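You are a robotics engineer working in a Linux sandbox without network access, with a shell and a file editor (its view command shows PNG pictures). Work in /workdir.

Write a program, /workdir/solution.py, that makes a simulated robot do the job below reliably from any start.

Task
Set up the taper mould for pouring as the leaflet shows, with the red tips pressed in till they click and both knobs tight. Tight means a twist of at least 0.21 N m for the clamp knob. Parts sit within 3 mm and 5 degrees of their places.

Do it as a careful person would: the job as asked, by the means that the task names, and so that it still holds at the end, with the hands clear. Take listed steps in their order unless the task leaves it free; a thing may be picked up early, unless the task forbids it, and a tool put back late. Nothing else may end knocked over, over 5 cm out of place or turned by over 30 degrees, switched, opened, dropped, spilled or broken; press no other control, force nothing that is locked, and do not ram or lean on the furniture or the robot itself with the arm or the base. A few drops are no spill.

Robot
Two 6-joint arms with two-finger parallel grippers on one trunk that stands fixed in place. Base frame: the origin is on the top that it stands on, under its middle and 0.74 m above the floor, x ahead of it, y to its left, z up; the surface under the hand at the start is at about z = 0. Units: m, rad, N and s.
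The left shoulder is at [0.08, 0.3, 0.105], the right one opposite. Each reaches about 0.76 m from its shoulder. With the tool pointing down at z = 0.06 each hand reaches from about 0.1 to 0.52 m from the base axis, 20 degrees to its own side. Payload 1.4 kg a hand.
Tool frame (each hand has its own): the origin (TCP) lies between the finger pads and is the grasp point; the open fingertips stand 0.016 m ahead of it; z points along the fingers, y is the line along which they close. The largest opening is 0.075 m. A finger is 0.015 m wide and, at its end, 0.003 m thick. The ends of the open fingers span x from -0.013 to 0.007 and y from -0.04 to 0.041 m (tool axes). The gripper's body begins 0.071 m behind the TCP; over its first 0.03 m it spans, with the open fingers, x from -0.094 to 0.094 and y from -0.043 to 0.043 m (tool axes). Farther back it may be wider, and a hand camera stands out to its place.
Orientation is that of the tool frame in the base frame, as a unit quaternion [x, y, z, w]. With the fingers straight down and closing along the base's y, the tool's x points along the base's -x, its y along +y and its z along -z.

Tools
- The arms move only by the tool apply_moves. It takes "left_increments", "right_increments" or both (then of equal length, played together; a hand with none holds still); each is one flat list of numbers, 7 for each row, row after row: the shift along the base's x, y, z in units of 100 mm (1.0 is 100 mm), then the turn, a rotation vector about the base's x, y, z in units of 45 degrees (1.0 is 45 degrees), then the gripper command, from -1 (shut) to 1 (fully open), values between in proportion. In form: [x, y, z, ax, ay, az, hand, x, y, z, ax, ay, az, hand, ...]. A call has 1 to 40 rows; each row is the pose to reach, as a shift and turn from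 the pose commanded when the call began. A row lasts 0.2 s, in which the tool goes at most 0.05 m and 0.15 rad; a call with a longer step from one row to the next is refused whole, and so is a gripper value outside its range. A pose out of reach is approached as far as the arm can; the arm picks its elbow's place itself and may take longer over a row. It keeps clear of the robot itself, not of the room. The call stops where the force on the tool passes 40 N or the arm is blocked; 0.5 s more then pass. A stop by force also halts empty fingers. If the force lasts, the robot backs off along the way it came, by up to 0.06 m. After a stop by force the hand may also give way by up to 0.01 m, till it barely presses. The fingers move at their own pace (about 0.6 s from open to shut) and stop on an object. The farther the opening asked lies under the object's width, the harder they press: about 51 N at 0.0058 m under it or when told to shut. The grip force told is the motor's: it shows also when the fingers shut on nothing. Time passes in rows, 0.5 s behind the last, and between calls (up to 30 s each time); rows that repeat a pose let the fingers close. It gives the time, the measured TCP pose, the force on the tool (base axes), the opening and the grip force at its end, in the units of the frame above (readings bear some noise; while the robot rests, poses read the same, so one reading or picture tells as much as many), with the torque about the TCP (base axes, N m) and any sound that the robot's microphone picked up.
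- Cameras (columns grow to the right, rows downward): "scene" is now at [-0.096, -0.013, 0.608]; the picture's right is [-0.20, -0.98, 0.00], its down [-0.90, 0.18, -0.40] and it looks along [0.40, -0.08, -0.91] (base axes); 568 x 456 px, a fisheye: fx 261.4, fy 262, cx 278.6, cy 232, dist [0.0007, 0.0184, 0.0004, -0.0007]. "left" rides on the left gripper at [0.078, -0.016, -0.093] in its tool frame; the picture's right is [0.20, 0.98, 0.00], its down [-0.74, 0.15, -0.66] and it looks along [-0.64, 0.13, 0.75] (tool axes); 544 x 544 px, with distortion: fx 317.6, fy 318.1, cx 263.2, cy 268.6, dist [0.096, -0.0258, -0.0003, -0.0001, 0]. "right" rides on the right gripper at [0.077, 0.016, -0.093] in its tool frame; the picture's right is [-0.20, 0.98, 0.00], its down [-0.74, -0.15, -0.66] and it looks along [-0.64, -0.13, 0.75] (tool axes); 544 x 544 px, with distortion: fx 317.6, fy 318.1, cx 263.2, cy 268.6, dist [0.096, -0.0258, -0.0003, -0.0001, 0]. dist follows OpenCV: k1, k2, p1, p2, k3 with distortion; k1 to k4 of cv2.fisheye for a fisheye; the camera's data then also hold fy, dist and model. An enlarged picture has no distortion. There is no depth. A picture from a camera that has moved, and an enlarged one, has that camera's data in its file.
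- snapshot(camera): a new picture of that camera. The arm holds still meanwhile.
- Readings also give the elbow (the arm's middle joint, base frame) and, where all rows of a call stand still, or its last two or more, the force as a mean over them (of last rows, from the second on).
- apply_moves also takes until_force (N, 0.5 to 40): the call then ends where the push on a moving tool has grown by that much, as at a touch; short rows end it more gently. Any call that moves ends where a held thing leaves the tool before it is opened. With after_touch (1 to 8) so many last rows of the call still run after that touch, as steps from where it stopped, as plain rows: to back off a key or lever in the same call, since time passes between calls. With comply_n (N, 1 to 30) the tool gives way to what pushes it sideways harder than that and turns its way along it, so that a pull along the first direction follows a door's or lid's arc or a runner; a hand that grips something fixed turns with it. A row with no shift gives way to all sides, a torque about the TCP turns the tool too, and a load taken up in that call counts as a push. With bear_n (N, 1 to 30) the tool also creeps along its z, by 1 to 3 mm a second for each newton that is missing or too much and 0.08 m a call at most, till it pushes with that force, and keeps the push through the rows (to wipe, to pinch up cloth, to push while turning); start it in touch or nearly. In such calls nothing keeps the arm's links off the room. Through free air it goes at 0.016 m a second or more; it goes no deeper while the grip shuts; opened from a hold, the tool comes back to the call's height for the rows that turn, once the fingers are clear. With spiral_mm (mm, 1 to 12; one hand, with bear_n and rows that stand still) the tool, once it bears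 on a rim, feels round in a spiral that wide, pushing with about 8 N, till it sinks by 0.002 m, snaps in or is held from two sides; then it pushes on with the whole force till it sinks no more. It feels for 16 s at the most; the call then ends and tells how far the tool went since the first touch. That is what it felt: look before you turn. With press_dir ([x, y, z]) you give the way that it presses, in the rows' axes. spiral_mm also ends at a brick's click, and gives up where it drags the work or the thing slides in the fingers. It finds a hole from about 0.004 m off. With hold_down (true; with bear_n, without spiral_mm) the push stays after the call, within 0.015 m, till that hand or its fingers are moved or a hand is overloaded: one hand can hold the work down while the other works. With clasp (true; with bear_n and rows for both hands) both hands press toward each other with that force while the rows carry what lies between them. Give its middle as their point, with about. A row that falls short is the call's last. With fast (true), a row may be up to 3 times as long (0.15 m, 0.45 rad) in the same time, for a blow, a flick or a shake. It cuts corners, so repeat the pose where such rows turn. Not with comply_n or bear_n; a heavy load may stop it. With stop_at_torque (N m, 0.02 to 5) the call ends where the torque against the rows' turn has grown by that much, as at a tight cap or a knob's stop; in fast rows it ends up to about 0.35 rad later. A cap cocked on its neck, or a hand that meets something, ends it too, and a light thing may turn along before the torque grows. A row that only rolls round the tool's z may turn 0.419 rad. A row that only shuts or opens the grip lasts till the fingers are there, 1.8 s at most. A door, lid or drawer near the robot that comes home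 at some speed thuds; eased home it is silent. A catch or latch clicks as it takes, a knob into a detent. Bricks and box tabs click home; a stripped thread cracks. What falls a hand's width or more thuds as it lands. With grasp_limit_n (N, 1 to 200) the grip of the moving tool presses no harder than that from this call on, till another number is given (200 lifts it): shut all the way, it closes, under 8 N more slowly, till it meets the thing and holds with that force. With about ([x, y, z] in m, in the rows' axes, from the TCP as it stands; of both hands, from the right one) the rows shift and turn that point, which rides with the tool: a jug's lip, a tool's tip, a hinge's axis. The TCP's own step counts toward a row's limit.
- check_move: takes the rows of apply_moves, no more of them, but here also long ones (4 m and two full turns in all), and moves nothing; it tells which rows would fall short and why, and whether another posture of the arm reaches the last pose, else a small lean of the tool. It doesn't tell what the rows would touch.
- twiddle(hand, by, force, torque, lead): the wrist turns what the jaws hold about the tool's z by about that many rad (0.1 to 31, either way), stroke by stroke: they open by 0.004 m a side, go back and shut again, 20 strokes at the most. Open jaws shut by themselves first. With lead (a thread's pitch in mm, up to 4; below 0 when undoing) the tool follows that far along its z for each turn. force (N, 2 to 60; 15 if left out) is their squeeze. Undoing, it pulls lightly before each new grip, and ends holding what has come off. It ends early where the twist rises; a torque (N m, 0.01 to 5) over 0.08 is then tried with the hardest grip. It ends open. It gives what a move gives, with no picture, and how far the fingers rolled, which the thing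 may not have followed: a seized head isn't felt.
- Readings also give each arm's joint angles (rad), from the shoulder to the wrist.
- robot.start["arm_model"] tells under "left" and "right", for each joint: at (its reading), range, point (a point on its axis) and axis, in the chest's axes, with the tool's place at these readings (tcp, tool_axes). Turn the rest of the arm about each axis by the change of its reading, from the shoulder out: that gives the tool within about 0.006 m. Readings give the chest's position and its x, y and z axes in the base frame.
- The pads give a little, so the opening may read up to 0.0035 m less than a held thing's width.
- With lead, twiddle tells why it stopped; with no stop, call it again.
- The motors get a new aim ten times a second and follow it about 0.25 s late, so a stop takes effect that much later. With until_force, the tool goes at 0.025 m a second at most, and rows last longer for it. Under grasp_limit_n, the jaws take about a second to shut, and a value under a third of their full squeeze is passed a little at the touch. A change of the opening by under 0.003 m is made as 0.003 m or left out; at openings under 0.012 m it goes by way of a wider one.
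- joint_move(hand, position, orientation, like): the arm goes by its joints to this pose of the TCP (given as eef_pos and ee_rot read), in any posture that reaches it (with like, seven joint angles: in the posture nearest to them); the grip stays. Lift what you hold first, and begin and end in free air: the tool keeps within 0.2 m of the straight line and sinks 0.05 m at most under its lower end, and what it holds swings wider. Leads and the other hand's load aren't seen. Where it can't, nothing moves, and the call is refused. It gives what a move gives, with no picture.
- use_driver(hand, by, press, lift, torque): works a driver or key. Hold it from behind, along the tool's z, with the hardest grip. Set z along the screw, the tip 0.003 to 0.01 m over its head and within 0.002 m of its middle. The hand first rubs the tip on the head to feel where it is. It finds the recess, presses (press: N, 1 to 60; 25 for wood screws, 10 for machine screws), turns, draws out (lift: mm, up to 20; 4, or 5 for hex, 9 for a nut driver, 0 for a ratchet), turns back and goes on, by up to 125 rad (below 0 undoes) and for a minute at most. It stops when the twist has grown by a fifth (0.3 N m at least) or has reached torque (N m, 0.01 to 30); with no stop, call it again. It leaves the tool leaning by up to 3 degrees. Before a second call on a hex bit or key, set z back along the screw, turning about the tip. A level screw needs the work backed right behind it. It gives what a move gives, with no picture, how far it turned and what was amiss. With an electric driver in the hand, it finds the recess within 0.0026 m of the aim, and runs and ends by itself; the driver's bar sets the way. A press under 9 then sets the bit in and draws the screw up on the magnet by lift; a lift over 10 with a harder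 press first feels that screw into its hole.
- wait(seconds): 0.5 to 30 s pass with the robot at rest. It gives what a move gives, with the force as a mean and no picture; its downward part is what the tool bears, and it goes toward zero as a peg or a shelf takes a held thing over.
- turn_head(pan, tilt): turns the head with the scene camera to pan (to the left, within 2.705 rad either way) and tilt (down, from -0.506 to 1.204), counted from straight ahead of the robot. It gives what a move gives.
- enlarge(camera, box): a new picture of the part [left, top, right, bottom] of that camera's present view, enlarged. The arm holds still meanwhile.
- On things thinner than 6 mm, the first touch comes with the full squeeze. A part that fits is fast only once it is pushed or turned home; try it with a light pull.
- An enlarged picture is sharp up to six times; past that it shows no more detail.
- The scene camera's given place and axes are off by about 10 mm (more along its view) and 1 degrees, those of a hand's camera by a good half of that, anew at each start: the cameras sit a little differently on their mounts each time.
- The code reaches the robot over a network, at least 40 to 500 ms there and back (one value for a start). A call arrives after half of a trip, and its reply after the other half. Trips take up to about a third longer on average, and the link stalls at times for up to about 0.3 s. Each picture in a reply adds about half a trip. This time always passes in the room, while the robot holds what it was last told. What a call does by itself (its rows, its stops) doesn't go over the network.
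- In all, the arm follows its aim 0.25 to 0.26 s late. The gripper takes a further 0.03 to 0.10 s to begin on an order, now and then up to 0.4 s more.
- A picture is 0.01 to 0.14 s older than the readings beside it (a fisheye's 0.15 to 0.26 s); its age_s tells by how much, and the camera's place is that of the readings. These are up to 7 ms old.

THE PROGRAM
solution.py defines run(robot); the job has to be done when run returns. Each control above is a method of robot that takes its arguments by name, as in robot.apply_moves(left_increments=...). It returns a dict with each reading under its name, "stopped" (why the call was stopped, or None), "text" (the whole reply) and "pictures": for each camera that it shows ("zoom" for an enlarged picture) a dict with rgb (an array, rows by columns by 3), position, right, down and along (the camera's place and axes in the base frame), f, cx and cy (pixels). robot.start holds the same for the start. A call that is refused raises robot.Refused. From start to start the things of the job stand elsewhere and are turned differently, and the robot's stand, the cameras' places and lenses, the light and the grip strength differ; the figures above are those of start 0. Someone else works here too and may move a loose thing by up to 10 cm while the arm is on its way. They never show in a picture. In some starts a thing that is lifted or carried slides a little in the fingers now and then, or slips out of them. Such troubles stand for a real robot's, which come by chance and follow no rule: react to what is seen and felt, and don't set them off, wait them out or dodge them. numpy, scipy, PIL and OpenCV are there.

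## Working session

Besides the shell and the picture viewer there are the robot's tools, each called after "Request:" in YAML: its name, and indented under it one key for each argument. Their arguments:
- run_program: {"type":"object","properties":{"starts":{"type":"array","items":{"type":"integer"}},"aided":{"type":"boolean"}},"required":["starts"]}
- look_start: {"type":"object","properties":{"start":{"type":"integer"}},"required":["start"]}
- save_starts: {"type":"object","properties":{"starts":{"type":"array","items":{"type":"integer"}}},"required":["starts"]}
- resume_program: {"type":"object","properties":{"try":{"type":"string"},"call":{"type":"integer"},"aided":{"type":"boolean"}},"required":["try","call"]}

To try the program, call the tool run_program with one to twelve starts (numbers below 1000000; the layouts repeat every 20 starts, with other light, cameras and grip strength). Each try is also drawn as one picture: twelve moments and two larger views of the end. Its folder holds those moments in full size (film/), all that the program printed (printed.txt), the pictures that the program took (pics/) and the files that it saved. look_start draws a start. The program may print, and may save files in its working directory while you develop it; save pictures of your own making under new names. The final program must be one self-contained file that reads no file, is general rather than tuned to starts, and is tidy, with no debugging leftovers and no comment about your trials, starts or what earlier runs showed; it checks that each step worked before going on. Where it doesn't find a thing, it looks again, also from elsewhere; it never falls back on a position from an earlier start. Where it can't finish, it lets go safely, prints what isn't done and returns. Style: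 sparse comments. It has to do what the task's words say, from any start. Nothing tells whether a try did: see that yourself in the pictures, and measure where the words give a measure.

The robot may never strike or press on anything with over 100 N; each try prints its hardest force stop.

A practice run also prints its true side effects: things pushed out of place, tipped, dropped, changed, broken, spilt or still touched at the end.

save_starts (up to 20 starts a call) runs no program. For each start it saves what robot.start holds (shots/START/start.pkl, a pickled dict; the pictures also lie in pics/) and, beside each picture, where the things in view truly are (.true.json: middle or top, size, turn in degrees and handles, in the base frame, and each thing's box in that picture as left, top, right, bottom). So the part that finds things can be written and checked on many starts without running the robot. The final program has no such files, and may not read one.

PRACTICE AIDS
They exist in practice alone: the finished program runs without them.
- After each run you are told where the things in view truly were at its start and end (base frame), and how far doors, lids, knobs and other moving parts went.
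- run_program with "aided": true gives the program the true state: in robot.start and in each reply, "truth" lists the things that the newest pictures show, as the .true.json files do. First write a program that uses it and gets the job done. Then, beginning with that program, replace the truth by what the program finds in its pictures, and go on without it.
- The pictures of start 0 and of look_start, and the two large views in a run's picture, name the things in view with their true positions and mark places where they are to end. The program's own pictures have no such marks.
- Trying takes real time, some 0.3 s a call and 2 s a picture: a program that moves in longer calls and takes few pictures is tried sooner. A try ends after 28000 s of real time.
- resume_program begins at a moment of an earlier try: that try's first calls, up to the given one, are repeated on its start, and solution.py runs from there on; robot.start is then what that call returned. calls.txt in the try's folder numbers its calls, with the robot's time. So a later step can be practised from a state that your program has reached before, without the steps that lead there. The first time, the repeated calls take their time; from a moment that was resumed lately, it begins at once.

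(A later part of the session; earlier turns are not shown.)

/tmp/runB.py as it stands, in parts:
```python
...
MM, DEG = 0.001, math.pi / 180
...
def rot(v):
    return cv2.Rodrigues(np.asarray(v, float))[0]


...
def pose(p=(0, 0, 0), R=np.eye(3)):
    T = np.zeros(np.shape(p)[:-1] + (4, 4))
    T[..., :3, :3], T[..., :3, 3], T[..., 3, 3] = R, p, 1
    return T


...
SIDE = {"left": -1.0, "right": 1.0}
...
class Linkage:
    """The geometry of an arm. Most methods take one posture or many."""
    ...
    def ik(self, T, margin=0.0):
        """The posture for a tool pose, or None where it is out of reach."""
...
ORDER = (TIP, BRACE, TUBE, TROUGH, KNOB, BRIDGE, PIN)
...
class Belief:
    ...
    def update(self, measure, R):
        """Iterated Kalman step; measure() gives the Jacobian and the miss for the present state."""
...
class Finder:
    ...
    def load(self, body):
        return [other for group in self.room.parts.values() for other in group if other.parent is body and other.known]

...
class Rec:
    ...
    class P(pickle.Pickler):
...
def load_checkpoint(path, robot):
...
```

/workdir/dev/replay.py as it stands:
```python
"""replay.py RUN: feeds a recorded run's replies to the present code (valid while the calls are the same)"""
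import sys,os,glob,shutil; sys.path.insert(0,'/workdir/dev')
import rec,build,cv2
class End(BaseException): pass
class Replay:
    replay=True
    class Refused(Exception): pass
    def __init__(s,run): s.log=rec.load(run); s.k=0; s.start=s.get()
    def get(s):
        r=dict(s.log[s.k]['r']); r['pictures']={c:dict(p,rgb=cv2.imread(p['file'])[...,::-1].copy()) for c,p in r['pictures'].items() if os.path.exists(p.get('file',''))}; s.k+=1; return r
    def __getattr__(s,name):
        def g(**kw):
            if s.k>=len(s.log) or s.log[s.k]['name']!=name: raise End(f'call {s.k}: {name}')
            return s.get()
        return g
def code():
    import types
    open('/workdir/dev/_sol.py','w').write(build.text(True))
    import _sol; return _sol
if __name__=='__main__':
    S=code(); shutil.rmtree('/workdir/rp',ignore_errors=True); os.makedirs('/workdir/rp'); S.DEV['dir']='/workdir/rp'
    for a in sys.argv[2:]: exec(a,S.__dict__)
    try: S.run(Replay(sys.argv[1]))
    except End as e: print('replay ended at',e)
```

```bash
cd /workdir && awk -F'[][ ]' '$2>=1160 && $2<=1367' runs/038_start84/notes.txt | grep -v "see#.*\(base\|bridge\)" | cut -c1-190 | head -150
```

```text
[1160 1964s]   lower 6 [2.  4.3 0.9] [0.8 0.4 0.3] F [-1.5, -4.5, 9.3] Mz -0.01 gap 12.9  true [0.286, 0.056, 0.092] [0.015, 0.169] 1
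[1162 1965s]   see#717 right pin n=19 shown=0.25 share=0.89 chi=1 [ 0.3  0.6 -0. ] [ 0.2 -0.1 -0. ]
[1163 1965s]   see#719 right pin n=19 shown=0.25 share=0.95 chi=1 [0.2 0.3 0. ] [ 0.1 -0.1  0. ]
[1164 1965s] down [0.1 4.4 2.8] [0.8 0.4 0.2] F [-1.1, -4.0, 0.6] Mz -0.01 gap 12.9  true [0.286, 0.056, 0.092] [0.015, 0.169] 1
[1166 1969s]   see#722 right pin n=29 shown=0.38 share=0.93 chi=2 [-0.1  0.3 -2.6] [-0.3 -0.4 -0. ]
[1166 1969s] released [0.  4.6 0.4] [0.4 0.  0.2] F [0.9, 3.1, 1.8] Mz -0.08 gap 22.0  true [0.285, 0.056, 0.089] [0.012, 0.167] 0
[1166 1969s] SEATED pin 
[1166 1969s] ==== PLAN pin right cost 6.1 lean 54 -0.04
[1166 1969s] travel right tries 0 cost 11 rows 11 hit 0.0
[1168 1973s]   see#723 right pin block n=117 shown=0.96 share=0.62 chi=3 [-0.2  0.9 -1. ] [ 0.2 -0.1 -0.1]
[1168 1973s]   see#724 right pin block n=118 shown=0.97 share=0.66 chi=6 [-0.6  1.4 -0.7] [ 0.1 -0.3  1. ]
[1168 1973s]   see#725 right pin n=61 shown=0.79 share=0.71 chi=2 [-0.   1.2 -1.2] [ 0.2 -0.1 -0.1]
[1168 1973s]   see#726 right pin n=56 shown=0.73 share=0.61 chi=12 [-0.2 -0.2  0.1] [ 0.  -0.5 -0.1]
[1168 1973s]   see#727 right pin n=57 shown=0.74 share=0.72 chi=1 [ 0.1 -1.1  0. ] [-0.1 -0.8 -0. ]
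[1168 1973s]   see#728 right pin n=57 shown=0.74 share=0.72 chi=1 [-0.2 -0.6 -0. ] [-0.2  0.1 -0. ]
[1168 1973s]     pin [ 357.9 -304.    85.2] yaw 105.0 tilt 1.4 sd [1.1 2.4 0.2] true [ 364. -295.   85.] -73.0 1
[1170 1976s]   see#729 right pin n=58 shown=0.76 share=0.91 chi=3 [-0.6 -0.6 -0.2] [ 0.2 -0.1 -0. ]
[1170 1976s] at grip [2.14 1.31 0.87]
[1172 1979s]   see#730 right pin n=58 shown=0.76 share=0.91 chi=2 [-0.1 -0.  -0.1] [ 0.2 -0.1 -0. ]
[1172 1979s] at grip [1.04 1.66 1.45]
[1173 1981s] shut 12.9 41.9
[1175 1984s]   see#731 right pin n=47 shown=0.62 share=0.89 chi=1 [-0.8  1.9 -0. ] [ 0.6  0.3 -0. ]
[1175 1984s] in hand [2.36 0.18 3.25] [-0.54 -0.37  0.1 ] gap 12.9 true [0.364, -0.294, 0.136] [0.059, 0.213] 2
[1175 1984s] travel right tries 0 cost 15 rows 13 hit 0.0
[1178 1990s]   see#734 right pin n=47 shown=0.62 share=0.84 chi=1 [0.3 0.7 0.1] [ 0.2 -0.1 -0. ]
[1179 1990s]   see#736 right pin n=47 shown=0.62 share=0.84 chi=1 [0.2 0.4 0. ] [ 0.1 -0.  -0. ]
[1180 1990s]   see#739 scene pin n=46 shown=0.60 share=0.96 chi=2 [1.1 2.6 0. ] [ 0.7 -0.3 -0. ]
[1180 1990s] hover [  0.2   7.6 144.3] [ 1.5 -0.1 -0. ] F [2.1, 1.2, 0.2] Mz -0.01 gap 12.9  true [0.287, 0.011, 0.235] [0.157, 0.312] 2
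[1181 1994s]   land [ -3.4   4.2 132.6] [0.7 0.8 0. ] F [0.6, 1.6, 2.4] Mz 0.0 gap 12.9  true [0.289, 0.014, 0.223] [0.146, 0.301] 1
[1182 1995s]   lower 0 [ -5.1   0.6 132.5] [-0.4  1.7  0.4] F [0.9, 0.6, 4.0] Mz -0.07 gap 12.9  true [0.288, 0.016, 0.223] [0.146, 0.301] 1
[1183 1997s]   lower 6 [ -3.9   0.8 131.3] [0.  1.3 0.4] F [-0.4, -0.9, 4.4] Mz 0.02 gap 12.9  true [0.289, 0.016, 0.223] [0.146, 0.3] 1
[1185 2006s] felt [  0.5   4.1 121.8] [ 1.5 -0.4  0.4] F [-0.9, 0.5, -1.9] Mz -0.01 gap 12.9  true [0.286, 0.015, 0.212] [0.135, 0.29] 1
[1186 2007s]   lower 0 [ -1.    3.7 113.9] [0.8 0.3 0.3] F [1.0, 0.7, 2.2] Mz -0.03 gap 12.9  true [0.287, 0.014, 0.205] [0.128, 0.282] 1
[1187 2009s]   lower 0 [ -1.    2.9 101.8] [0.5 0.4 0.2] F [0.6, 0.1, 0.3] Mz 0.0 gap 12.9  true [0.286, 0.015, 0.193] [0.116, 0.27] 0
[1188 2011s]   lower 0 [-1.1  3.1 86.8] [0.7 0.4 0.4] F [1.0, 1.5, 1.8] Mz 0.05 gap 12.9  true [0.287, 0.014, 0.177] [0.1, 0.254] 1
[1189 2014s]   lower 1 [ 0.3  4.1 68.6] [ 0.9 -0.1  0.2] F [1.1, 0.9, 1.2] Mz 0.01 gap 12.9  true [0.286, 0.014, 0.159] [0.082, 0.236] 1
[1190 2016s]   lower 0 [-1.9  3.7 52.1] [0.7 0.4 0.1] F [0.7, 0.8, 0.6] Mz 0.0 gap 12.9  true [0.287, 0.014, 0.143] [0.066, 0.22] 0
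[1191 2018s]   lower 0 [-2.7  3.6 36.5] [0.7 0.7 0.4] F [0.5, 0.7, 0.8] Mz 0.01 gap 12.9  true [0.287, 0.014, 0.127] [0.05, 0.204] 0
[1192 2020s]   lower 0 [-0.6  4.3 19.6] [1.  0.4 0.5] F [1.4, 0.6, 0.8] Mz 0.0 gap 12.9  true [0.286, 0.013, 0.11] [0.033, 0.187] 1
[1193 2022s]   lower 0 [-3.2  2.1  5.9] [0.5 1.  0.6] F [0.3, 0.8, 1.2] Mz 0.03 gap 12.9  true [0.287, 0.015, 0.096] [0.019, 0.173] 0
[1194 2024s]   lower 2 [-1.9  1.2  1.9] [0.4 0.5 0.3] F [0.1, -1.5, 4.1] Mz -0.01 gap 12.9  true [0.287, 0.016, 0.093] [0.016, 0.17] 0
[1195 2025s]   lower 5 [-1.4  2.   1.2] [0.4 0.3 0.2] F [-0.5, -0.8, 8.4] Mz -0.01 gap 12.9  true [0.287, 0.016, 0.093] [0.016, 0.17] 0
[1197 2026s]   see#743 right pin n=19 shown=0.25 share=0.95 chi=3 [0.3 0.8 0.2] [ 0.2 -0.  -0. ]
[1198 2026s]   see#745 right pin n=19 shown=0.25 share=0.95 chi=3 [ 0.2  0.6 -0. ] [ 0.1 -0.  -0. ]
[1199 2026s] down [-1.4  1.5  3.6] [0.5 0.5 0.4] F [-2.8, -1.3, -0.4] Mz -0.03 gap 12.9  true [0.287, 0.016, 0.093] [0.016, 0.17] 0
[1200 2026s]   see#751 right pin n=19 shown=0.25 share=0.95 chi=2 [ 0.1  0.4 -0. ] [ 0.1 -0.  -0. ]
[1201 2026s]   see#753 right pin n=19 shown=0.25 share=0.95 chi=2 [ 0.1  0.2 -0. ] [ 0. -0. -0.]
[1202 2026s] hover [-1.1  2.3  3.6] [0.5 0.4 0.4] F [-2.8, -1.3, -0.4] Mz -0.03 gap 12.9  true [0.287, 0.016, 0.093] [0.016, 0.17] 0
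[1203 2031s]   lower 0 [-1.3  1.8  3.4] [0.2 0.3 0.5] F [-1.3, -2.2, 5.2] Mz 0.01 gap 12.9  true [0.287, 0.016, 0.093] [0.016, 0.17] 1
[1204 2032s]   lower 5 [0.3 2.4 2.4] [ 0.3 -0.   0.2] F [-0.7, -2.4, 7.9] Mz 0.07 gap 12.9  true [0.286, 0.016, 0.093] [0.016, 0.17] 1
[1206 2042s] felt [-0.7  2.9  3.2] [0.6 0.2 0.1] F [-1.5, -1.0, 1.7] Mz -0.03 gap 12.9  true [0.287, 0.016, 0.093] [0.016, 0.17] 0
[1207 2043s]   lower 0 [-0.7  0.8  3.4] [-0.1  0.3  0.4] F [-0.9, -1.3, 4.4] Mz -0.01 gap 12.9  true [0.287, 0.017, 0.093] [0.016, 0.17] 1
[1208 2045s]   lower 5 [0.1 1.9 2.4] [0.2 0.1 0. ] F [0.5, -3.2, 8.4] Mz 0.07 gap 12.9  true [0.287, 0.017, 0.093] [0.016, 0.17] 1
[1210 2046s]   see#759 right pin n=19 shown=0.25 share=0.95 chi=2 [0.2 0.3 0. ] [ 0. -0. -0.]
[1211 2046s]   see#761 right pin n=20 shown=0.26 share=0.95 chi=2 [ 0.2  0.3 -0. ] [ 0. -0. -0.]
[1212 2046s] down [-0.1  1.8  3.8] [0.  0.1 0.1] F [-0.4, -1.9, 0.6] Mz -0.05 gap 12.9  true [0.287, 0.017, 0.093] [0.016, 0.17] 1
[1213 2046s]   see#767 right pin n=20 shown=0.26 share=1.00 chi=2 [ 0.1  0.1 -0. ] [-0. -0. -0.]
[1214 2046s]   see#769 right pin n=20 shown=0.26 share=0.95 chi=2 [ 0.1  0.1 -0. ] [ 0. -0. -0.]
[1215 2046s] hover [0.2 2.1 3.8] [0.  0.1 0.1] F [-0.4, -1.9, 0.6] Mz -0.05 gap 12.9  true [0.287, 0.017, 0.093] [0.016, 0.17] 1
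[1216 2050s]   lower 0 [-0.4  2.2  3.5] [-0.   0.2 -0. ] F [0.3, -2.3, 6.6] Mz 0.04 gap 12.9  true [0.287, 0.017, 0.093] [0.016, 0.17] 1
[1217 2052s]   lower 5 [0.6 3.1 2.3] [ 0.2 -0.  -0.1] F [-0.4, -3.4, 8.9] Mz 0.03 gap 12.9  true [0.287, 0.017, 0.093] [0.016, 0.17] 1
[1219 2061s] felt [-0.   3.4  3.2] [0.4 0.1 0.2] F [-3.2, -0.8, 1.5] Mz -0.02 gap 12.9  true [0.287, 0.016, 0.093] [0.016, 0.17] 0
[1220 2062s]   lower 0 [-1.   2.7  3.8] [0.2 0.4 0.3] F [-1.0, -2.8, 5.9] Mz 0.01 gap 12.9  true [0.287, 0.016, 0.093] [0.016, 0.17] 0
[1221 2064s]   lower 5 [0.2 3.8 2.3] [0.5 0.1 0.3] F [-1.5, -2.4, 7.9] Mz 0.03 gap 12.9  true [0.287, 0.016, 0.093] [0.016, 0.17] 0
[1223 2065s]   see#775 right pin n=20 shown=0.26 share=0.95 chi=2 [-0.1 -0.1 -0. ] [-0.1  0.1 -0. ]
[1224 2065s]   see#777 right pin n=20 shown=0.26 share=0.95 chi=1 [ 0.1  0.2 -0. ] [ 0. -0. -0.]
[1225 2065s] down [-0.1  3.   3.4] [0.1 0.3 0.4] F [-1.8, -0.9, -0.5] Mz -0.02 gap 12.9  true [0.287, 0.016, 0.093] [0.016, 0.17] 0
[1226 2065s]   see#783 right pin n=20 shown=0.26 share=1.00 chi=1 [ 0.   0.1 -0. ] [-0.  0. -0.]
[1227 2065s]   see#785 right pin n=20 shown=0.26 share=1.00 chi=1 [-0.   0.1 -0. ] [-0.  0. -0.]
[1228 2065s] hover [-0.1  3.2  3.4] [0.1 0.4 0.4] F [-1.8, -0.9, -0.5] Mz -0.02 gap 12.9  true [0.287, 0.016, 0.093] [0.016, 0.17] 0
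[1229 2070s]   lower 0 [-0.3  3.   3.3] [0.2 0.5 0.6] F [-0.9, -2.7, 3.7] Mz 0.02 gap 12.9  true [0.287, 0.016, 0.093] [0.016, 0.17] 0
[1230 2071s]   lower 4 [0.8 3.9 2.2] [0.3 0.1 0.3] F [-1.0, -3.3, 6.8] Mz 0.05 gap 12.9  true [0.287, 0.016, 0.093] [0.016, 0.17] 0
[1232 2080s] felt [1.2 4.2 3.2] [ 0.7 -0.1  0.3] F [-1.9, -1.1, 2.1] Mz -0.01 gap 12.9  true [0.287, 0.016, 0.093] [0.016, 0.17] 0
[1233 2082s]   lower 0 [0.8 3.6 3.5] [0.6 0.1 0.3] F [-1.0, -2.5, 4.9] Mz 0.02 gap 12.9  true [0.287, 0.016, 0.093] [0.016, 0.17] 0
[1234 2083s]   lower 5 [1.7 4.  2.2] [ 0.6 -0.1  0.2] F [-0.7, -2.8, 7.6] Mz 0.02 gap 12.9  true [0.287, 0.016, 0.093] [0.016, 0.17] 0
[1236 2084s]   see#791 right pin n=20 shown=0.26 share=0.95 chi=2 [-0.1 -0.3 -0. ] [-0.2  0.1 -0. ]
[1237 2084s]   see#793 right pin n=20 shown=0.26 share=1.00 chi=2 [-0.1 -0.2  0. ] [-0.1  0.1 -0. ]
[1238 2084s] down [-0.2  3.2  3.9] [0.2 0.4 0.4] F [-2.5, -1.1, -1.7] Mz 0.04 gap 12.9  true [0.287, 0.016, 0.093] [0.016, 0.17] 0
[1240 2088s]   see#796 right pin n=18 shown=0.23 share=0.67 chi=5 [ 0.1 -0.1 -3.7] [ 0.9 -0.6  0. ]
[1240 2088s] released [-0.3  3.   0.4] [ 1.  -0.2  0.4] F [0.5, 0.9, -1.3] Mz -0.06 gap 22.0  true [0.286, 0.016, 0.089] [0.012, 0.166] 0
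[1240 2088s] SEATED pin 
[1240 2088s] ==== PLAN pin right cost 6.0 lean 54 -0.08
[1240 2088s] travel right tries 0 cost 15 rows 14 hit 0.0
[1242 2093s]   see#797 right pin block n=57 shown=0.93 share=0.64 chi=3 [-0.4  1.1 -1. ] [ 0.2 -0.1 -0.1]
[1242 2093s]   see#798 right pin block n=57 shown=0.93 share=0.65 chi=1 [ 1.1  2.3 -0.5] [ 0.1  0.  -0.7]
[1242 2093s]   see#799 right pin n=57 shown=0.74 share=0.65 chi=3 [-0.4  1.3 -1. ] [ 0.2 -0.  -0.1]
[1242 2093s]   see#800 right pin n=57 shown=0.74 share=0.64 chi=0 [ 0.  0. -0.] [-0. -0. -0.]
[1242 2093s]   see#801 right pin n=57 shown=0.74 share=0.65 chi=0 [1.  1.5 0.5] [-0.2  0.2  0. ]
[1242 2093s]     pin [ 370.1 -348.2   85. ] yaw 105.0 tilt 0.4 sd [0.5 0.5 0.2] true [ 377. -338.   85.] -73.0 1
[1244 2096s]   see#802 right pin n=58 shown=0.76 share=0.89 chi=2 [-0.1 -0.3  0.6] [-0.1  0.1  0. ]
[1244 2096s] at grip [ 1.12 -0.63  2.07]
[1246 2098s]   see#803 right pin n=58 shown=0.76 share=0.85 chi=1 [ 0.1 -0.   0.1] [-0.  0.  0.]
[1246 2098s] at grip [0.01 0.51 0.63]
[1247 2101s] shut 12.9 42.9
[1249 2104s]   see#804 right pin n=47 shown=0.62 share=0.92 chi=1 [ 0.5  2.5 -0. ] [ 0.2  0.1 -0. ]
[1249 2104s] in hand [-0.29  0.13  3.19] [-0.51  0.02 -0.03] gap 12.9 true [0.376, -0.338, 0.136] [0.059, 0.213] 1
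[1249 2104s] travel right tries 0 cost 17 rows 16 hit 0.0
[1252 2110s]   see#807 right pin n=48 shown=0.63 share=0.79 chi=0 [0.  0.1 0.1] [ 0.  0. -0.]
[1253 2110s]   see#809 right pin n=48 shown=0.63 share=0.78 chi=0 [0.  0.1 0. ] [-0.  0. -0.]
[1254 2110s]   see#812 scene pin n=46 shown=0.60 share=0.85 chi=6 [2.2 2.8 0.2] [ 0.5 -0.3 -0. ]
[1254 2110s] hover [  0.3   6.8 140.5] [1.6 0.1 0.2] F [0.7, 1.2, 0.0] Mz -0.03 gap 12.9  true [0.29, -0.028, 0.231] [0.154, 0.308] 2
[1255 2114s]   land [ -4.4   5.2 132.5] [1.1 1.4 0.3] F [0.7, -0.2, 3.2] Mz 0.0 gap 12.9  true [0.292, -0.026, 0.223] [0.146, 0.301] 2
[1256 2115s]   lower 0 [ -6.2   3.3 132.2] [0.8 2.5 0.3] F [1.4, -0.1, 6.7] Mz -0.04 gap 12.9  true [0.292, -0.025, 0.223] [0.146, 0.301] 2
[1257 2117s]   lower 5 [ -6.1   4.8 131.6] [0.9 1.8 0.2] F [-1.0, 0.8, 4.1] Mz 0.0 gap 12.9  true [0.293, -0.025, 0.223] [0.146, 0.301] 2
[1259 2126s] felt [ -1.4  15.6 119.8] [ 3.3 -0.2 -0.3] F [-0.9, -0.2, -1.3] Mz -0.03 gap 12.9  true [0.295, -0.033, 0.21] [0.133, 0.287] 3
[1260 2128s]   lower 0 [ -6.4   7.1 111.7] [ 1.4  1.6 -0.3] F [2.3, 0.7, 4.9] Mz 0.0 gap 12.9  true [0.294, -0.027, 0.202] [0.125, 0.28] 2
[1261 2130s]   lower 0 [ -9.7   4.5 111.1] [ 0.8  3.2 -0.1] F [-1.1, -0.9, 2.3] Mz 0.01 gap 12.9  true [0.295, -0.025, 0.202] [0.125, 0.28] 3
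[1263 2131s]   see#815 right pin n=48 shown=0.63 share=0.70 chi=1 [ 0.2 -1.2  0. ] [-0.4 -0.1 -0. ]
[1264 2131s]   see#817 right pin n=48 shown=0.63 share=0.67 chi=1 [-0.  -0.2 -0. ] [-0. -0.  0.]
[1265 2131s]   see#820 scene pin n=40 shown=0.52 share=0.78 chi=1 [ 1.2  1.5 -0. ] [ 0.4 -0.3 -0. ]
[1265 2131s] down [-10.9   6.7 111.8] [1.  3.2 0.1] F [-0.9, -0.5, -0.9] Mz -0.03 gap 12.9  true [0.296, -0.025, 0.202] [0.125, 0.28] 3
[1267 2136s]   see#823 right pin n=46 shown=0.61 share=0.74 chi=0 [ 0. -0.  0.] [-0. -0.  0.]
[1268 2136s]   see#825 right pin n=46 shown=0.61 share=0.75 chi=0 [-0. -0.  0.] [ 0. -0.  0.]
[1269 2136s]   see#828 scene pin n=46 shown=0.60 share=0.89 chi=1 [0.3 0.4 0.1] [ 0.1 -0.  -0. ]
[1269 2136s] hover [ -3.2   8.5 143.8] [ 1.5  0.8 -0.2] F [1.7, 0.4, 2.0] Mz -0.01 gap 12.5  true [0.292, -0.029, 0.234] [0.157, 0.312] 2
[1270 2140s]   land [ -6.6   6.7 127.7] [1.3 1.1 0.1] F [1.7, 0.2, 1.2] Mz -0.03 gap 12.5  true [0.294, -0.025, 0.219] [0.141, 0.296] 2
[1271 2142s]   lower 0 [ -6.9   6.4 118.3] [1.4 1.2 0. ] F [1.7, 0.2, 1.4] Mz 0.04 gap 12.5  true [0.294, -0.025, 0.209] [0.132, 0.286] 2
[1272 2143s]   lower 0 [ -8.1   5.  110.9] [1.  2.5 0.2] F [1.2, -0.3, 4.3] Mz -0.02 gap 12.5  true [0.294, -0.025, 0.202] [0.125, 0.28] 3
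[1273 2145s]   lower 5 [-10.2   1.3 109.8] [0.3 3.  0.3] F [0.2, -0.4, 8.3] Mz -0.04 gap 12.5  true [0.294, -0.023, 0.202] [0.125, 0.28] 3
[1275 2155s] felt [ -7.8   4.8 110.8] [1.2 1.9 0.1] F [-1.4, -0.4, 1.7] Mz -0.03 gap 12.5  true [0.294, -0.026, 0.202] [0.125, 0.28] 3
[1276 2156s]   lower 0 [ -9.5   3.9 110.8] [0.8 2.6 0.1] F [-0.7, 0.8, 1.2] Mz -0.07 gap 12.5  true [0.294, -0.026, 0.202] [0.125, 0.28] 3
[1277 2158s]   lower 6 [ -8.6   4.5 110.1] [0.9 2.1 0.2] F [-1.7, 0.4, 4.1] Mz 0.0 gap 12.5  true [0.294, -0.026, 0.202] [0.125, 0.28] 3
[1279 2159s]   see#831 right pin n=47 shown=0.62 share=0.80 chi=0 [0.  0.2 0.3] [-0. -0.  0.]
[1280 2159s]   see#833 right pin n=47 shown=0.62 share=0.79 chi=1 [-0.   0.  -0.1] [-0.  0. -0.]
[1281 2159s]   see#836 scene pin n=40 shown=0.52 share=0.90 chi=11 [ 3.6  4.7 -0.1] [ 1.7 -1.3 -0. ]
[1281 2159s] down [ -8.6   9.6 111.6] [2.8 1.7 0.6] F [-1.5, -1.0, -1.8] Mz 0.01 gap 12.5  true [0.296, -0.026, 0.202] [0.125, 0.28] 4
[1283 2164s]   see#839 right pin n=47 shown=0.61 share=0.89 chi=1 [0.  0.  0.1] [-0.  0. -0.]
[1284 2164s]   see#841 right pin n=46 shown=0.60 share=0.83 chi=1 [0.  0.  0.1] [-0. -0.  0.]
[1285 2164s]   see#844 scene pin n=46 shown=0.60 share=0.85 chi=2 [ 0.1  0.2 -0. ] [ 0.2 -0.1  0. ]
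[1285 2164s] hover [ -2.7   5.8 141.9] [1.5 0.6 0.2] F [1.1, 0.5, 0.7] Mz -0.03 gap 12.5  true [0.291, -0.026, 0.233] [0.155, 0.31] 2
[1286 2168s]   land [ -5.    5.3 129.6] [1.3 1.1 0.3] F [3.4, 1.5, 3.1] Mz 0.01 gap 12.5  true [0.293, -0.026, 0.22] [0.143, 0.298] 2
[1287 2169s]   lower 0 [ -6.1   6.3 120. ] [1.4 1.4 0.2] F [0.8, 0.2, 0.2] Mz 0.05 gap 12.5  true [0.294, -0.026, 0.211] [0.133, 0.288] 2
[1288 2171s]   lower 0 [ -8.2   4.8 110.9] [1.  2.3 0.2] F [1.3, 0.1, 3.3] Mz 0.0 gap 12.5  true [0.294, -0.024, 0.202] [0.125, 0.28] 3
[1289 2173s]   lower 4 [ -8.5   2.  109.8] [0.4 3.1 0.2] F [-0.9, -0.6, 8.2] Mz 0.0 gap 12.5  true [0.293, -0.024, 0.202] [0.125, 0.28] 3
[1291 2182s] felt [ -7.1   5.  111. ] [1.2 1.8 0.1] F [0.6, 0.3, 3.4] Mz -0.04 gap 12.5  true [0.294, -0.025, 0.202] [0.125, 0.28] 3
[1292 2184s]   lower 0 [ -8.7   4.6 110.9] [0.9 2.3 0.2] F [1.5, 0.4, 4.9] Mz -0.05 gap 12.5  true [0.294, -0.026, 0.202] [0.125, 0.28] 3
[1293 2185s]   lower 6 [ -7.5   4.8 109.8] [1.  2.3 0.4] F [-1.0, 0.2, 6.4] Mz -0.03 gap 12.5  true [0.294, -0.026, 0.202] [0.125, 0.28] 3
[1295 2186s]   see#847 right pin n=47 shown=0.61 share=0.94 chi=4 [-0.4  1.8  0.4] [0.7 0.2 0. ]
[1296 2186s]   see#849 right pin n=47 shown=0.61 share=0.94 chi=2 [-0.2 -0.1  0.1] [ 0.   0.1 -0. ]
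[1297 2186s]   see#852 scene pin n=40 shown=0.52 share=0.75 chi=5 [1.5 1.9 0.1] [ 0.7 -0.6 -0. ]
[1297 2186s] down [-10.8  10.  112.1] [2.7 2.9 0.7] F [-0.1, -0.2, -0.4] Mz 0.01 gap 12.5  true [0.296, -0.026, 0.202] [0.125, 0.28] 4
[1299 2192s]   see#855 right pin n=47 shown=0.61 share=0.96 chi=1 [-0. -0. -0.] [ 0.  0. -0.]
[1300 2192s]   see#857 right pin n=47 shown=0.61 share=0.96 chi=1 [-0. -0.  0.] [ 0.  0. -0.]
[1301 2192s]   see#860 scene pin n=46 shown=0.60 share=0.87 chi=2 [0.3 0.4 0. ] [ 0.2 -0.1 -0. ]
[1301 2192s] hover [ -2.7   8.1 142. ] [ 1.8  0.7 -0.2] F [1.0, 1.2, 2.0] Mz -0.05 gap 12.5  true [0.291, -0.028, 0.232] [0.155, 0.309] 2
[1302 2196s]   land [ -5.8   7.8 129.4] [ 1.5  1.2 -0.2] F [1.4, 0.9, 0.8] Mz -0.05 gap 12.5  true [0.294, -0.027, 0.22] [0.142, 0.297] 2
[1303 2197s]   lower 0 [ -5.9   7.5 119.9] [ 1.5  1.3 -0.1] F [1.6, 1.1, 1.4] Mz 0.0 gap 12.5  true [0.294, -0.027, 0.21] [0.133, 0.288] 2
[1304 2199s]   lower 0 [ -8.3   5.5 111.7] [ 1.1  2.4 -0.1] F [1.3, -0.6, 4.5] Mz 0.03 gap 12.5  true [0.294, -0.025, 0.202] [0.125, 0.28] 3
[1305 2201s]   lower 4 [-10.1   1.4 110.2] [0.3 3.  0.3] F [0.3, 0.0, 9.2] Mz -0.02 gap 12.5  true [0.294, -0.024, 0.202] [0.125, 0.28] 3
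[1307 2210s] felt [ -8.    4.7 111. ] [ 1.2  2.  -0.1] F [-1.3, -0.1, 0.0] Mz -0.02 gap 12.5  true [0.294, -0.026, 0.202] [0.125, 0.28] 3
```

```bash
cd /workdir/dev && cat > t_lag.py <<'EOF'
"""t_lag.py RUN a b: order minus reading per joint for each move"""
from replay import *
S=code(); globals().update({k:v for k,v in S.__dict__.items() if not k.startswith('__')})
run,a,b=sys.argv[1],int(sys.argv[2]),int(sys.argv[3])
f=open(f'/workdir/runs/{run}/log.pkl','rb'); sent={}; prev={}
def tcp(r,h): return pose(r[h+"_eef_pos"], Rotation.from_quat(r[h+"_ee_rot"]).as_matrix())
cps=sorted(glob.glob(f'/workdir/runs/{run}/cp*.pkl')); cp=[c for c in cps if int(c[-8:-4])<=a][-1]
job=load_checkpoint(cp,None)
for arm in job.room.arms: print(cp[-10:],arm.hand,'bias',arm.lag[:,0]/DEG,'fric',arm.lag[:,1]/DEG)
while True:
    try: e=pickle.load(f)
    except EOFError: break
    r,kw=e['r'],e['kw']
    if e['name']=='start': sent={h:tcp(r,h) for h in SIDE}
    if e['name']=='joint_move': sent[kw['hand']]=pose(kw['position'],Rotation.from_quat(kw['orientation']).as_matrix())
    if e['name']=='apply_moves':
        h='left' if 'left_increments' in kw else 'right'; x=np.reshape(kw[h+'_increments'],(-1,7))
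        L=Linkage(h); T0=sent[h]; P=[pose(T0[:3,3]+v[:3]/10,rot(v[3:6]*math.pi/4)@T0[:3,:3]) for v in x]; sent[h]=P[-1]
        if r['stopped']: sent[h]=tcp(r,h)
        q=L.ik(tcp(r,h),-.1); o=L.ik(P[-1],-.1)
        if a<=e['n']<=b and q is not None and o is not None:
            print(e['n'],h[0],'%2d'%len(x),'lag',(o-q)/DEG,'moved',(q-prev.get(h,q))/DEG,'gap %.0f'%(r[h+'_finger_gap']*1e3), 'q',q if len(sys.argv)>4 else '')
        if q is not None: prev[h]=q
EOF
python3 t_lag.py 038_start84 1241 1306 | sed 's/  */ /g' | awk '{print}' | cut -c1-170
```

```text
cp1240.pkl left bias [-0.33 0.1 -0.25 0.09 -0.93 0.11] fric [0.28 0.27 0.47 0.53 0.38 0.47]
cp1240.pkl right bias [-0.26 -0.84 -0.16 -0.19 -0.55 1.06] fric [0.15 0.39 0.51 0.51 0.41 0.27]
1241 r 17 lag [-0.06 -1.62 0.68 -0.91 0.44 0.97] moved [-41.96 -21.72 14.57 1.76 42.4 35.4 ] gap 30 q 
1243 r 7 lag [-0.08 -1.13 0.9 -1.02 -0.25 0.76] moved [-1.62 6.46 1.98 -8.3 -1.05 -1.73] gap 30 q 
1245 r 7 lag [ 0.09 -0.95 0.82 -0.9 0.22 0.5 ] moved [ 0.04 -0.57 0.2 -0.21 -0.27 0.39] gap 30 q 
1247 r 2 lag [ 0.07 -1. 0.55 -0.55 0.31 0.7 ] moved [ 0.02 0.05 0.28 -0.35 -0.08 -0.19] gap 13 q 
1248 r 11 lag [-0.15 -0.73 -0.69 0.27 -0.06 0.76] moved [ -0.06 1.05 -12.23 11.15 -0.15 -0.24] gap 13 q 
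1250 r 17 lag [-0.17 -1.2 0.76 -1.3 -1.53 1.08] moved [ 40.37 24.7 -46.38 33.11 -45.7 -41.25] gap 13 q 
1251 r 4 lag [-0.5 -1.02 0.05 -0.9 -1.32 1.68] moved [-0.38 -0.41 2.62 -1.9 -0.37 -0.34] gap 13 q 
1255 r 6 lag [-0.4 -0.84 0.96 -1.3 -1.13 2.03] moved [-0.05 -1.85 4.55 -4.03 -0.31 0.03] gap 13 q 
1256 r 3 lag [-0.54 -0.2 1.13 -0.82 -1.11 1.85] moved [ 0.15 -1.26 1.92 -1.95 -0.03 0.19] gap 13 q 
1257 r 4 lag [-0.29 1.24 1.06 3.89 0.82 1.95] moved [-0.23 0.86 -0.95 0.96 -0.02 -0.09] gap 13 q 
1258 r 2 lag [-0.13 -0.79 0.19 -0.83 0.02 1.27] moved [-0.06 -0.02 -0.08 0.27 0.07 -0.79] gap 12 q 
1259 r 37 lag [-0.46 -0.48 0.11 0.24 -2.17 2.45] moved [ 0.21 1.2 -0.1 1.71 1.88 -0.33] gap 13 q 
1260 r 4 lag [-0.37 -0.67 0.34 -0.56 -1.76 1.78] moved [-0.06 -2.74 6.13 -6.24 -1.28 1.32] gap 13 q 
1261 r 5 lag [-0.48 0.06 1.42 -0.55 -1.52 1.62] moved [ 0.13 -1.68 2.68 -2.83 -0.24 0.19] gap 13 q 
1262 r 1 lag [-0.05 -0.91 0.37 -0.8 0.06 1.21] moved [-0.18 0.13 -0.24 0.26 -0.01 -0.79] gap 13 q 
1266 r 16 lag [-0.01 -0.99 1.04 -1.65 -1.47 1.9 ] moved [ 0.2 4.67 -13.56 10.82 0.16 0.42] gap 12 q 
1270 r 7 lag [ 0.01 -1.31 0.41 -0.71 -1.25 2.14] moved [ 0.07 -1.27 5.49 -4.4 -0.3 -0.09] gap 12 q 
1271 r 4 lag [-0.14 -1.29 0.7 -0.82 -1.49 2.01] moved [ 0.18 -1.07 3.39 -2.52 0.24 0.15] gap 12 q 
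1272 r 5 lag [-0.11 -0.45 1.19 -0.8 -1.18 1.98] moved [-0.03 -2.13 4.46 -3.67 -0.29 0.06] gap 12 q 
1273 r 6 lag [-0.17 1.48 2.38 3.22 0.93 1.56] moved [ 0.01 -0.45 1.33 -1.75 -0.45 0.45] gap 12 q 
1274 r 2 lag [-0.3 -0.69 0.26 -0.38 -0.15 1.24] moved [ 0.12 -0.16 -0.07 -0.2 0.29 -0.77] gap 12 q 
1275 r 37 lag [-0.57 0.5 0.03 2.45 -0.66 1.32] moved [-0.17 1.35 -2.17 2.69 0.5 0.37] gap 12 q 
1276 r 3 lag [-0.38 -0.1 1.42 -0.64 -1.14 1.83] moved [-0.19 -0.68 1.11 -1.23 -0.39 0.11] gap 12 q 
1277 r 4 lag [-0.33 1.18 1.16 4.5 0.81 1.95] moved [-0.03 0.52 -0.64 0.79 0.02 -0.1 ] gap 12 q 
1278 r 2 lag [-0.26 -0.72 0.11 -0.25 0.06 1.27] moved [ 0.06 -0.1 0.06 -0.35 0.04 -0.82] gap 12 q 
1282 r 16 lag [-0.54 -1.04 0.61 -1.35 -1.4 1.97] moved [-0.57 2.12 -9.11 6.66 -1.13 1.45] gap 12 q 
1286 r 6 lag [-0.51 -1.3 0.93 -1.27 -1.25 2.19] moved [-0.04 -1.32 4.49 -3.52 -0.26 -0.15] gap 12 q 
1287 r 3 lag [-0.35 -1. 0.32 -0.78 -1.23 2.36] moved [-0.13 -1.1 3.54 -2.61 -0.02 -0.14] gap 12 q 
1288 r 5 lag [-0.31 -0.59 1.07 -0.75 -1.07 2.09] moved [ 0.03 -1.67 4.26 -3.77 -0.16 0.3 ] gap 12 q 
1289 r 7 lag [-0.37 0.97 2.5 2.12 0.43 1.6 ] moved [ 0.16 -1.18 1.96 -1.99 -0.15 0.54] gap 12 q 
1290 r 1 lag [-0.25 -0.69 0.21 -0.48 0.06 1.33] moved [ 0.06 -0.11 -0.03 -0.1 0. -0.87] gap 12 q 
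1291 r 37 lag [-0.51 0.36 0.29 2.05 -0.52 1.44] moved [-0.05 1.91 -2.77 2.93 0.46 0.39] gap 12 q 
1292 r 3 lag [-0.35 -0.64 1.89 -1.27 -1.1 2.09] moved [-0.16 -0.46 0.74 -0.9 -0.3 -0.05] gap 12 q 
1293 r 4 lag [-0.24 1.46 1.86 4.53 1.08 2.38] moved [-0.06 -0.12 0.3 0.15 -0.24 -0.26] gap 12 q 
1294 r 2 lag [-0.2 -0.71 0.24 -0.37 -0.05 1.51] moved [ 0. -0.09 -0.07 -0.21 0.18 -1.05] gap 12 q 
1298 r 16 lag [-0.43 -1. 0.73 -1.59 -1.74 2. ] moved [ -0.58 2.94 -10.26 7.93 -0.67 1.9 ] gap 12 q 
1302 r 6 lag [-0.31 -1.11 0.69 -1.16 -1.62 2.15] moved [-0.17 -1.35 4.73 -3.85 -0.27 -0.03] gap 12 q 
1303 r 4 lag [-0.23 -1.08 0.58 -1.06 -1.46 2.29] moved [ 0.06 -0.82 3.05 -2.25 -0.17 -0.12] gap 12 q 
1304 r 5 lag [-0.32 -0.46 1.11 -0.74 -1.53 1.86] moved [ 0.28 -1.78 4.25 -3.92 0.09 0.46] gap 12 q 
1305 r 7 lag [-0.3 1.24 2.6 2.77 0.92 1.68] moved [-0.2 -0.42 1.42 -1.83 -0.92 0.23] gap 12 q 
1306 r 2 lag [-0.28 -0.69 0.2 -0.42 0.02 1.13] moved [ 0.09 -0.12 -0.04 -0.15 0.09 -0.67] gap 12 q 
```

```bash
cd /workdir/dev && cat > t_b.py <<'EOF'
from replay import *
S=code(); globals().update({k:v for k,v in S.__dict__.items() if not k.startswith('__')})
for run in sys.argv[1:]:
    print(run)
    for cp in sorted(glob.glob(f'/workdir/runs/{run}/cp*.pkl'))[2:]:
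        job=load_checkpoint(cp,None); n=sum(b.seated for k in ORDER for b in job.room.parts[k])
        if n in (3,5,8,11,12,13,14,15,16,17,18,19): print(cp[-8:-4],n,*[f'{a.hand[0]} {a.lag[:,0]/DEG} f {a.lag[:,1]/DEG}' for a in job.room.arms])
EOF
python3 t_b.py 038_start84 038_start82 038_start99 038_start93 | sed 's/  */ /g'
```

```text
038_start84
0146 3 l [ 0.09 -0.11 -0.05 -0.04 -0.07 0.07] f [0.28 0.37 0.59 0.37 0.38 0.38] r [ 0.18 0.24 0.12 -0.51 0.03 -0.18] f [0.1 0.55 0.4 0.28 0.45 0.26]
0345 5 l [ 0.18 0.12 0.3 -0.1 0.06 -0.02] f [0.24 0.43 0.57 0.48 0.43 0.45] r [ 0.35 0.27 0.15 -0.39 -0.15 -0.2 ] f [0.09 0.65 0.43 0.47 0.33 0.27]
0442 8 l [ 0.15 0.15 -0.28 0.08 0.09 0.23] f [0.24 0.46 0.52 0.46 0.43 0.45] r [-0.56 0.19 0.28 -0.18 -0.59 0.37] f [0.16 0.66 0.41 0.46 0.33 0.32]
0544 11 l [-0.06 0.27 -0.18 0. -0.13 0.21] f [0.21 0.52 0.55 0.47 0.43 0.42] r [-0.56 0.19 0.28 -0.18 -0.59 0.37] f [0.16 0.66 0.41 0.46 0.33 0.32]
0571 12 l [-0.11 0.23 -0.62 -0.08 -0.63 0.24] f [0.23 0.52 0.51 0.5 0.43 0.48] r [-0.56 0.19 0.28 -0.18 -0.59 0.37] f [0.16 0.66 0.41 0.46 0.33 0.32]
0628 13 l [-0.03 0.29 -0.18 0.1 -0.1 -0.03] f [0.24 0.51 0.52 0.51 0.45 0.49] r [-0.56 0.19 0.28 -0.18 -0.59 0.37] f [0.16 0.66 0.41 0.46 0.33 0.32]
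0887 14 l [-0.38 -0.54 -0.11 0.1 -0.58 -0.19] f [0.27 0.3 0.46 0.53 0.44 0.45] r [ 0.07 0.33 0.02 -0.21 -0.05 0.9 ] f [0.15 0.58 0.46 0.52 0.32 0.29]
0917 15 l [-0.33 0.1 -0.25 0.09 -0.93 0.11] f [0.28 0.27 0.47 0.53 0.38 0.47] r [ 0.52 -0.07 -0.51 -0.66 0.2 0.65] f [0.12 0.53 0.43 0.54 0.38 0.3 ]
0997 15 l [-0.33 0.1 -0.25 0.09 -0.93 0.11] f [0.28 0.27 0.47 0.53 0.38 0.47] r [ 0.12 0.06 -0.28 -0.53 -0.17 0.79] f [0.12 0.49 0.49 0.51 0.32 0.26]
1016 16 l [-0.33 0.1 -0.25 0.09 -0.93 0.11] f [0.28 0.27 0.47 0.53 0.38 0.47] r [ 0.19 -0.88 0.53 -0.78 0.07 1.05] f [0.15 0.5 0.54 0.52 0.32 0.28]
1092 17 l [-0.33 0.1 -0.25 0.09 -0.93 0.11] f [0.28 0.27 0.47 0.53 0.38 0.47] r [ 0.07 -0.99 0.36 -0.67 0.14 0.9 ] f [0.12 0.48 0.54 0.51 0.34 0.27]
1166 18 l [-0.33 0.1 -0.25 0.09 -0.93 0.11] f [0.28 0.27 0.47 0.53 0.38 0.47] r [ 0.28 -0.89 0.04 -0.4 0.05 0.9 ] f [0.17 0.43 0.54 0.55 0.39 0.28]
1240 19 l [-0.33 0.1 -0.25 0.09 -0.93 0.11] f [0.28 0.27 0.47 0.53 0.38 0.47] r [-0.26 -0.84 -0.16 -0.19 -0.55 1.06] f [0.15 0.39 0.51 0.51 0.41 0.27]
1337 19 l [-0.33 0.1 -0.25 0.09 -0.93 0.11] f [0.28 0.27 0.47 0.53 0.38 0.47] r [-0.24 -0.31 0.39 -0.77 -0.37 0.99] f [0.13 0.31 0.53 0.6 0.37 0.28]
038_start82
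0150 3 l [-0.19 -0.22 0.05 -0.03 -0.02 -0.23] f [0.16 0.57 0.45 0.45 0.32 0.32] r [ 0.49 0.57 -0.65 -0.09 0.57 -0.28] f [0.35 0.46 0.29 0.31 0.38 0.48]
0342 5 l [ 0.52 0.26 0.01 -0.23 0.71 -0.37] f [0.1 0.61 0.39 0.45 0.39 0.31] r [ 0. 0.05 0.14 -0.24 -0.22 -0.14] f [0.34 0.5 0.27 0.32 0.34 0.45]
0437 8 l [-0.05 -0.24 0.02 0.09 0.02 -0.11] f [0.14 0.59 0.48 0.5 0.39 0.36] r [-0.58 0.34 -0.48 -0.16 -0.73 -0.05] f [0.37 0.53 0.38 0.44 0.3 0.5 ]
0553 11 l [ 0.66 -0.11 0.32 -0.34 0.6 -0.31] f [0.14 0.54 0.51 0.47 0.42 0.29] r [-0.58 0.34 -0.48 -0.16 -0.73 -0.05] f [0.37 0.53 0.38 0.44 0.3 0.5 ]
0582 12 l [ 0.03 0.03 -0.18 0.03 -0.19 0.07] f [0.17 0.55 0.37 0.4 0.4 0.29] r [-0.58 0.34 -0.48 -0.16 -0.73 -0.05] f [0.37 0.53 0.38 0.44 0.3 0.5 ]
0641 13 l [ 0.16 0.03 0.11 0.04 -0.01 -0.07] f [0.18 0.58 0.36 0.38 0.38 0.28] r [-0.58 0.34 -0.48 -0.16 -0.73 -0.05] f [0.37 0.53 0.38 0.44 0.3 0.5 ]
0877 14 l [-0.21 -0.25 -0.03 -0.16 -0.19 -0.47] f [0.11 0.46 0.33 0.51 0.34 0.34] r [-0.32 -0.11 0.19 0.08 -0.07 0.37] f [0.35 0.29 0.59 0.48 0.25 0.39]
0904 15 l [-0.69 0.09 0.16 -0.2 -0.87 0.53] f [0.21 0.4 0.46 0.59 0.33 0.45] r [-0.32 -0.11 0.19 0.08 -0.07 0.37] f [0.35 0.29 0.59 0.48 0.25 0.39]
0935 16 l [ 0.16 0.05 -0.23 0.14 -0.53 0.06] f [0.23 0.37 0.49 0.62 0.37 0.45] r [-0.32 -0.11 0.19 0.08 -0.07 0.37] f [0.35 0.29 0.59 0.48 0.25 0.39]
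0980 17 l [-0.51 0.19 -0.03 0.12 -0.89 0.61] f [0.24 0.37 0.49 0.62 0.3 0.51] r [ 0.3 -1.29 0.73 -0.12 0.8 0.7 ] f [0.34 0.32 0.61 0.48 0.19 0.36]
1047 18 l [-0.51 0.19 -0.03 0.12 -0.89 0.61] f [0.24 0.37 0.49 0.62 0.3 0.51] r [ 0.03 -1.35 0.61 -0.45 0.22 0.86] f [0.33 0.38 0.61 0.45 0.23 0.33]
1141 18 l [-0.51 0.19 -0.03 0.12 -0.89 0.61] f [0.24 0.37 0.49 0.62 0.3 0.51] r [ 0.07 -0.05 -0.42 0.38 -0.14 0.73] f [0.35 0.38 0.64 0.47 0.22 0.31]
1186 19 l [-0.51 0.19 -0.03 0.12 -0.89 0.61] f [0.24 0.37 0.49 0.62 0.3 0.51] r [ 0.02 -1.47 1.09 -0.74 0.21 0.86] f [0.32 0.37 0.6 0.54 0.27 0.33]
038_start99
0174 3 l [ 0.08 -0.03 -0.01 0.02 -0.02 -0.07] f [0.31 0.43 0.5 0.33 0.25 0.2 ] r [-0.07 0.21 -0.01 -0.39 0.01 -0.01] f [0.18 0.5 0.47 0.28 0.22 0.18]
0244 5 l [ 0.29 0.02 0.18 -0.29 0.38 -0.12] f [0.25 0.44 0.53 0.36 0.23 0.32] r [-0.07 0.21 -0.01 -0.39 0.01 -0.01] f [0.18 0.5 0.47 0.28 0.22 0.18]
0338 8 l [ 0.18 -0.06 -0.07 0.05 -0.02 0.22] f [0.24 0.52 0.57 0.38 0.29 0.37] r [-0.07 0.21 -0.01 -0.39 0.01 -0.01] f [0.18 0.5 0.47 0.28 0.22 0.18]
0442 11 l [ 0.4 0.24 0.15 -0.11 0.41 -0.16] f [0.2 0.56 0.6 0.42 0.32 0.37] r [-0.07 0.21 -0.01 -0.39 0.01 -0.01] f [0.18 0.5 0.47 0.28 0.22 0.18]
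0471 12 l [ 0.06 0.12 -0.35 -0.37 -0.1 0.09] f [0.21 0.54 0.59 0.47 0.3 0.41] r [-0.07 0.21 -0.01 -0.39 0.01 -0.01] f [0.18 0.5 0.47 0.28 0.22 0.18]
0533 13 l [ 0.16 -0.26 -0.06 -0.01 0.04 0.05] f [0.16 0.52 0.65 0.49 0.29 0.33] r [-0.07 0.21 -0.01 -0.39 0.01 -0.01] f [0.18 0.5 0.47 0.28 0.22 0.18]
0765 14 l [-0.34 -0.16 0.18 -0.24 -0.34 -0.59] f [0.2 0.49 0.63 0.53 0.34 0.36] r [-0.07 0.21 -0.01 -0.39 0.01 -0.01] f [0.18 0.5 0.47 0.28 0.22 0.18]
0796 15 l [-0.66 0.31 -0.85 0.19 -0.66 0.37] f [0.21 0.47 0.65 0.57 0.29 0.42] r [-0.07 0.21 -0.01 -0.39 0.01 -0.01] f [0.18 0.5 0.47 0.28 0.22 0.18]
0889 15 l [-0.71 0.19 0.12 0.07 -0.97 0.62] f [0.25 0.48 0.63 0.54 0.24 0.36] r [-0.07 0.21 -0.01 -0.39 0.01 -0.01] f [0.18 0.5 0.47 0.28 0.22 0.18]
0964 15 l [-0.62 0.29 -0.4 0.01 -0.83 0.47] f [0.17 0.33 0.52 0.43 0.18 0.37] r [ 0.67 -0.01 0.36 -0.49 0.59 -0.32] f [0.31 0.39 0.41 0.37 0.22 0.23]
1067 15 l [-0.55 0.27 -0.21 0.16 -0.48 0.57] f [0.19 0.26 0.47 0.43 0.19 0.34] r [ 0.56 0.19 -0.08 -0.13 0.37 0.2 ] f [0.22 0.33 0.45 0.6 0.13 0.33]
1147 15 l [-0.9 -0.04 0.2 -0.29 -0.91 0.49] f [0.16 0.23 0.49 0.42 0.23 0.26] r [ 0.56 0.19 -0.08 -0.13 0.37 0.2 ] f [0.22 0.33 0.45 0.6 0.13 0.33]
1212 15 l [-0.85 0.29 -0.17 0.14 -0.71 0.06] f [0.13 0.25 0.46 0.45 0.29 0.29] r [ 0.56 0.19 -0.08 -0.13 0.37 0.2 ] f [0.22 0.33 0.45 0.6 0.13 0.33]
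1252 15 l [-0.85 0.29 -0.17 0.14 -0.71 0.06] f [0.13 0.25 0.46 0.45 0.29 0.29] r [ 0.54 -0.06 -0.08 -0.29 0.44 0.02] f [0.16 0.31 0.45 0.56 0.15 0.32]
1288 15 l [-1. 0.33 -0.32 0.16 -0.75 0.23] f [0.1 0.28 0.45 0.46 0.35 0.34] r [ 0.54 -0.06 -0.08 -0.29 0.44 0.02] f [0.16 0.31 0.45 0.56 0.15 0.32]
038_start93
0167 3 l [-0.05 -0.07 -0.17 -0.02 0.07 0. ] f [0.19 0.54 0.43 0.33 0.37 0.38] r [ 0.13 0.08 0.11 -0.34 0.22 -0.1 ] f [0.19 0.28 0.45 0.34 0.44 0.13]
0282 5 l [ 0.17 0.31 -0.2 0.04 -0.09 -0.07] f [0.17 0.53 0.47 0.41 0.33 0.33] r [-0.39 0.26 -0.39 0. -0.51 0.43] f [0.23 0.34 0.47 0.41 0.35 0.17]
0377 8 l [-0.1 -0.04 -0.21 0.05 -0.14 -0.06] f [0.15 0.51 0.44 0.35 0.34 0.31] r [ 0.4 -0.1 -0.08 -0.25 0.32 0.05] f [0.23 0.43 0.41 0.38 0.42 0.23]
0484 11 l [ 0.37 0.43 -0.53 0.03 0.13 -0.2 ] f [0.13 0.51 0.5 0.38 0.36 0.34] r [ 0.4 -0.1 -0.08 -0.25 0.32 0.05] f [0.23 0.43 0.41 0.38 0.42 0.23]
0511 12 l [ 0.21 0.26 -0.2 -0.11 0.2 -0.1 ] f [0.15 0.55 0.43 0.35 0.41 0.35] r [ 0.4 -0.1 -0.08 -0.25 0.32 0.05] f [0.23 0.43 0.41 0.38 0.42 0.23]
0568 13 l [ 0.26 0.34 -0.36 0.05 0.12 0.08] f [0.15 0.51 0.47 0.37 0.38 0.33] r [ 0.4 -0.1 -0.08 -0.25 0.32 0.05] f [0.23 0.43 0.41 0.38 0.42 0.23]
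0635 13 l [ 0.75 0.33 -0.04 -0.24 0.7 0.01] f [0.11 0.51 0.46 0.39 0.36 0.33] r [-0.05 -0. -0.18 0.23 -0.1 -0.17] f [0.27 0.41 0.44 0.43 0.44 0.31]
0889 14 l [ 0.11 -0.68 0.11 -0.12 -0.12 -0.39] f [0.09 0.3 0.47 0.41 0.29 0.32] r [ 0.63 0.07 -0.25 0.38 0.6 0.24] f [0.15 0.31 0.5 0.45 0.44 0.27]
0919 15 l [-0.5 -0.23 0.52 -0.52 -0.63 0.12] f [0.13 0.29 0.45 0.44 0.32 0.3 ] r [ 0.72 -0.01 -0.56 0.09 0.54 0.81] f [0.13 0.33 0.43 0.48 0.53 0.27]
0950 16 l [-0.5 -0.23 0.52 -0.52 -0.63 0.12] f [0.13 0.29 0.45 0.44 0.32 0.3 ] r [ 0.51 -0.66 -0.16 0.08 0.65 1.23] f [0.17 0.33 0.42 0.45 0.48 0.2 ]
0982 17 l [-0.5 -0.23 0.52 -0.52 -0.63 0.12] f [0.13 0.29 0.45 0.44 0.32 0.3 ] r [ 0.55 -0.68 -0.01 -0.08 0.61 1.35] f [0.18 0.35 0.42 0.43 0.48 0.2 ]
1058 18 l [-0.5 -0.23 0.52 -0.52 -0.63 0.12] f [0.13 0.29 0.45 0.44 0.32 0.3 ] r [ 0.57 -0.73 -0.24 -0.16 0.77 1.31] f [0.17 0.35 0.41 0.36 0.46 0.19]
1090 19 l [-0.5 -0.23 0.52 -0.52 -0.63 0.12] f [0.13 0.29 0.45 0.44 0.32 0.3 ] r [ 0.59 -0.68 -0.16 -0.41 0.55 1.32] f [0.19 0.29 0.38 0.3 0.48 0.21]
```

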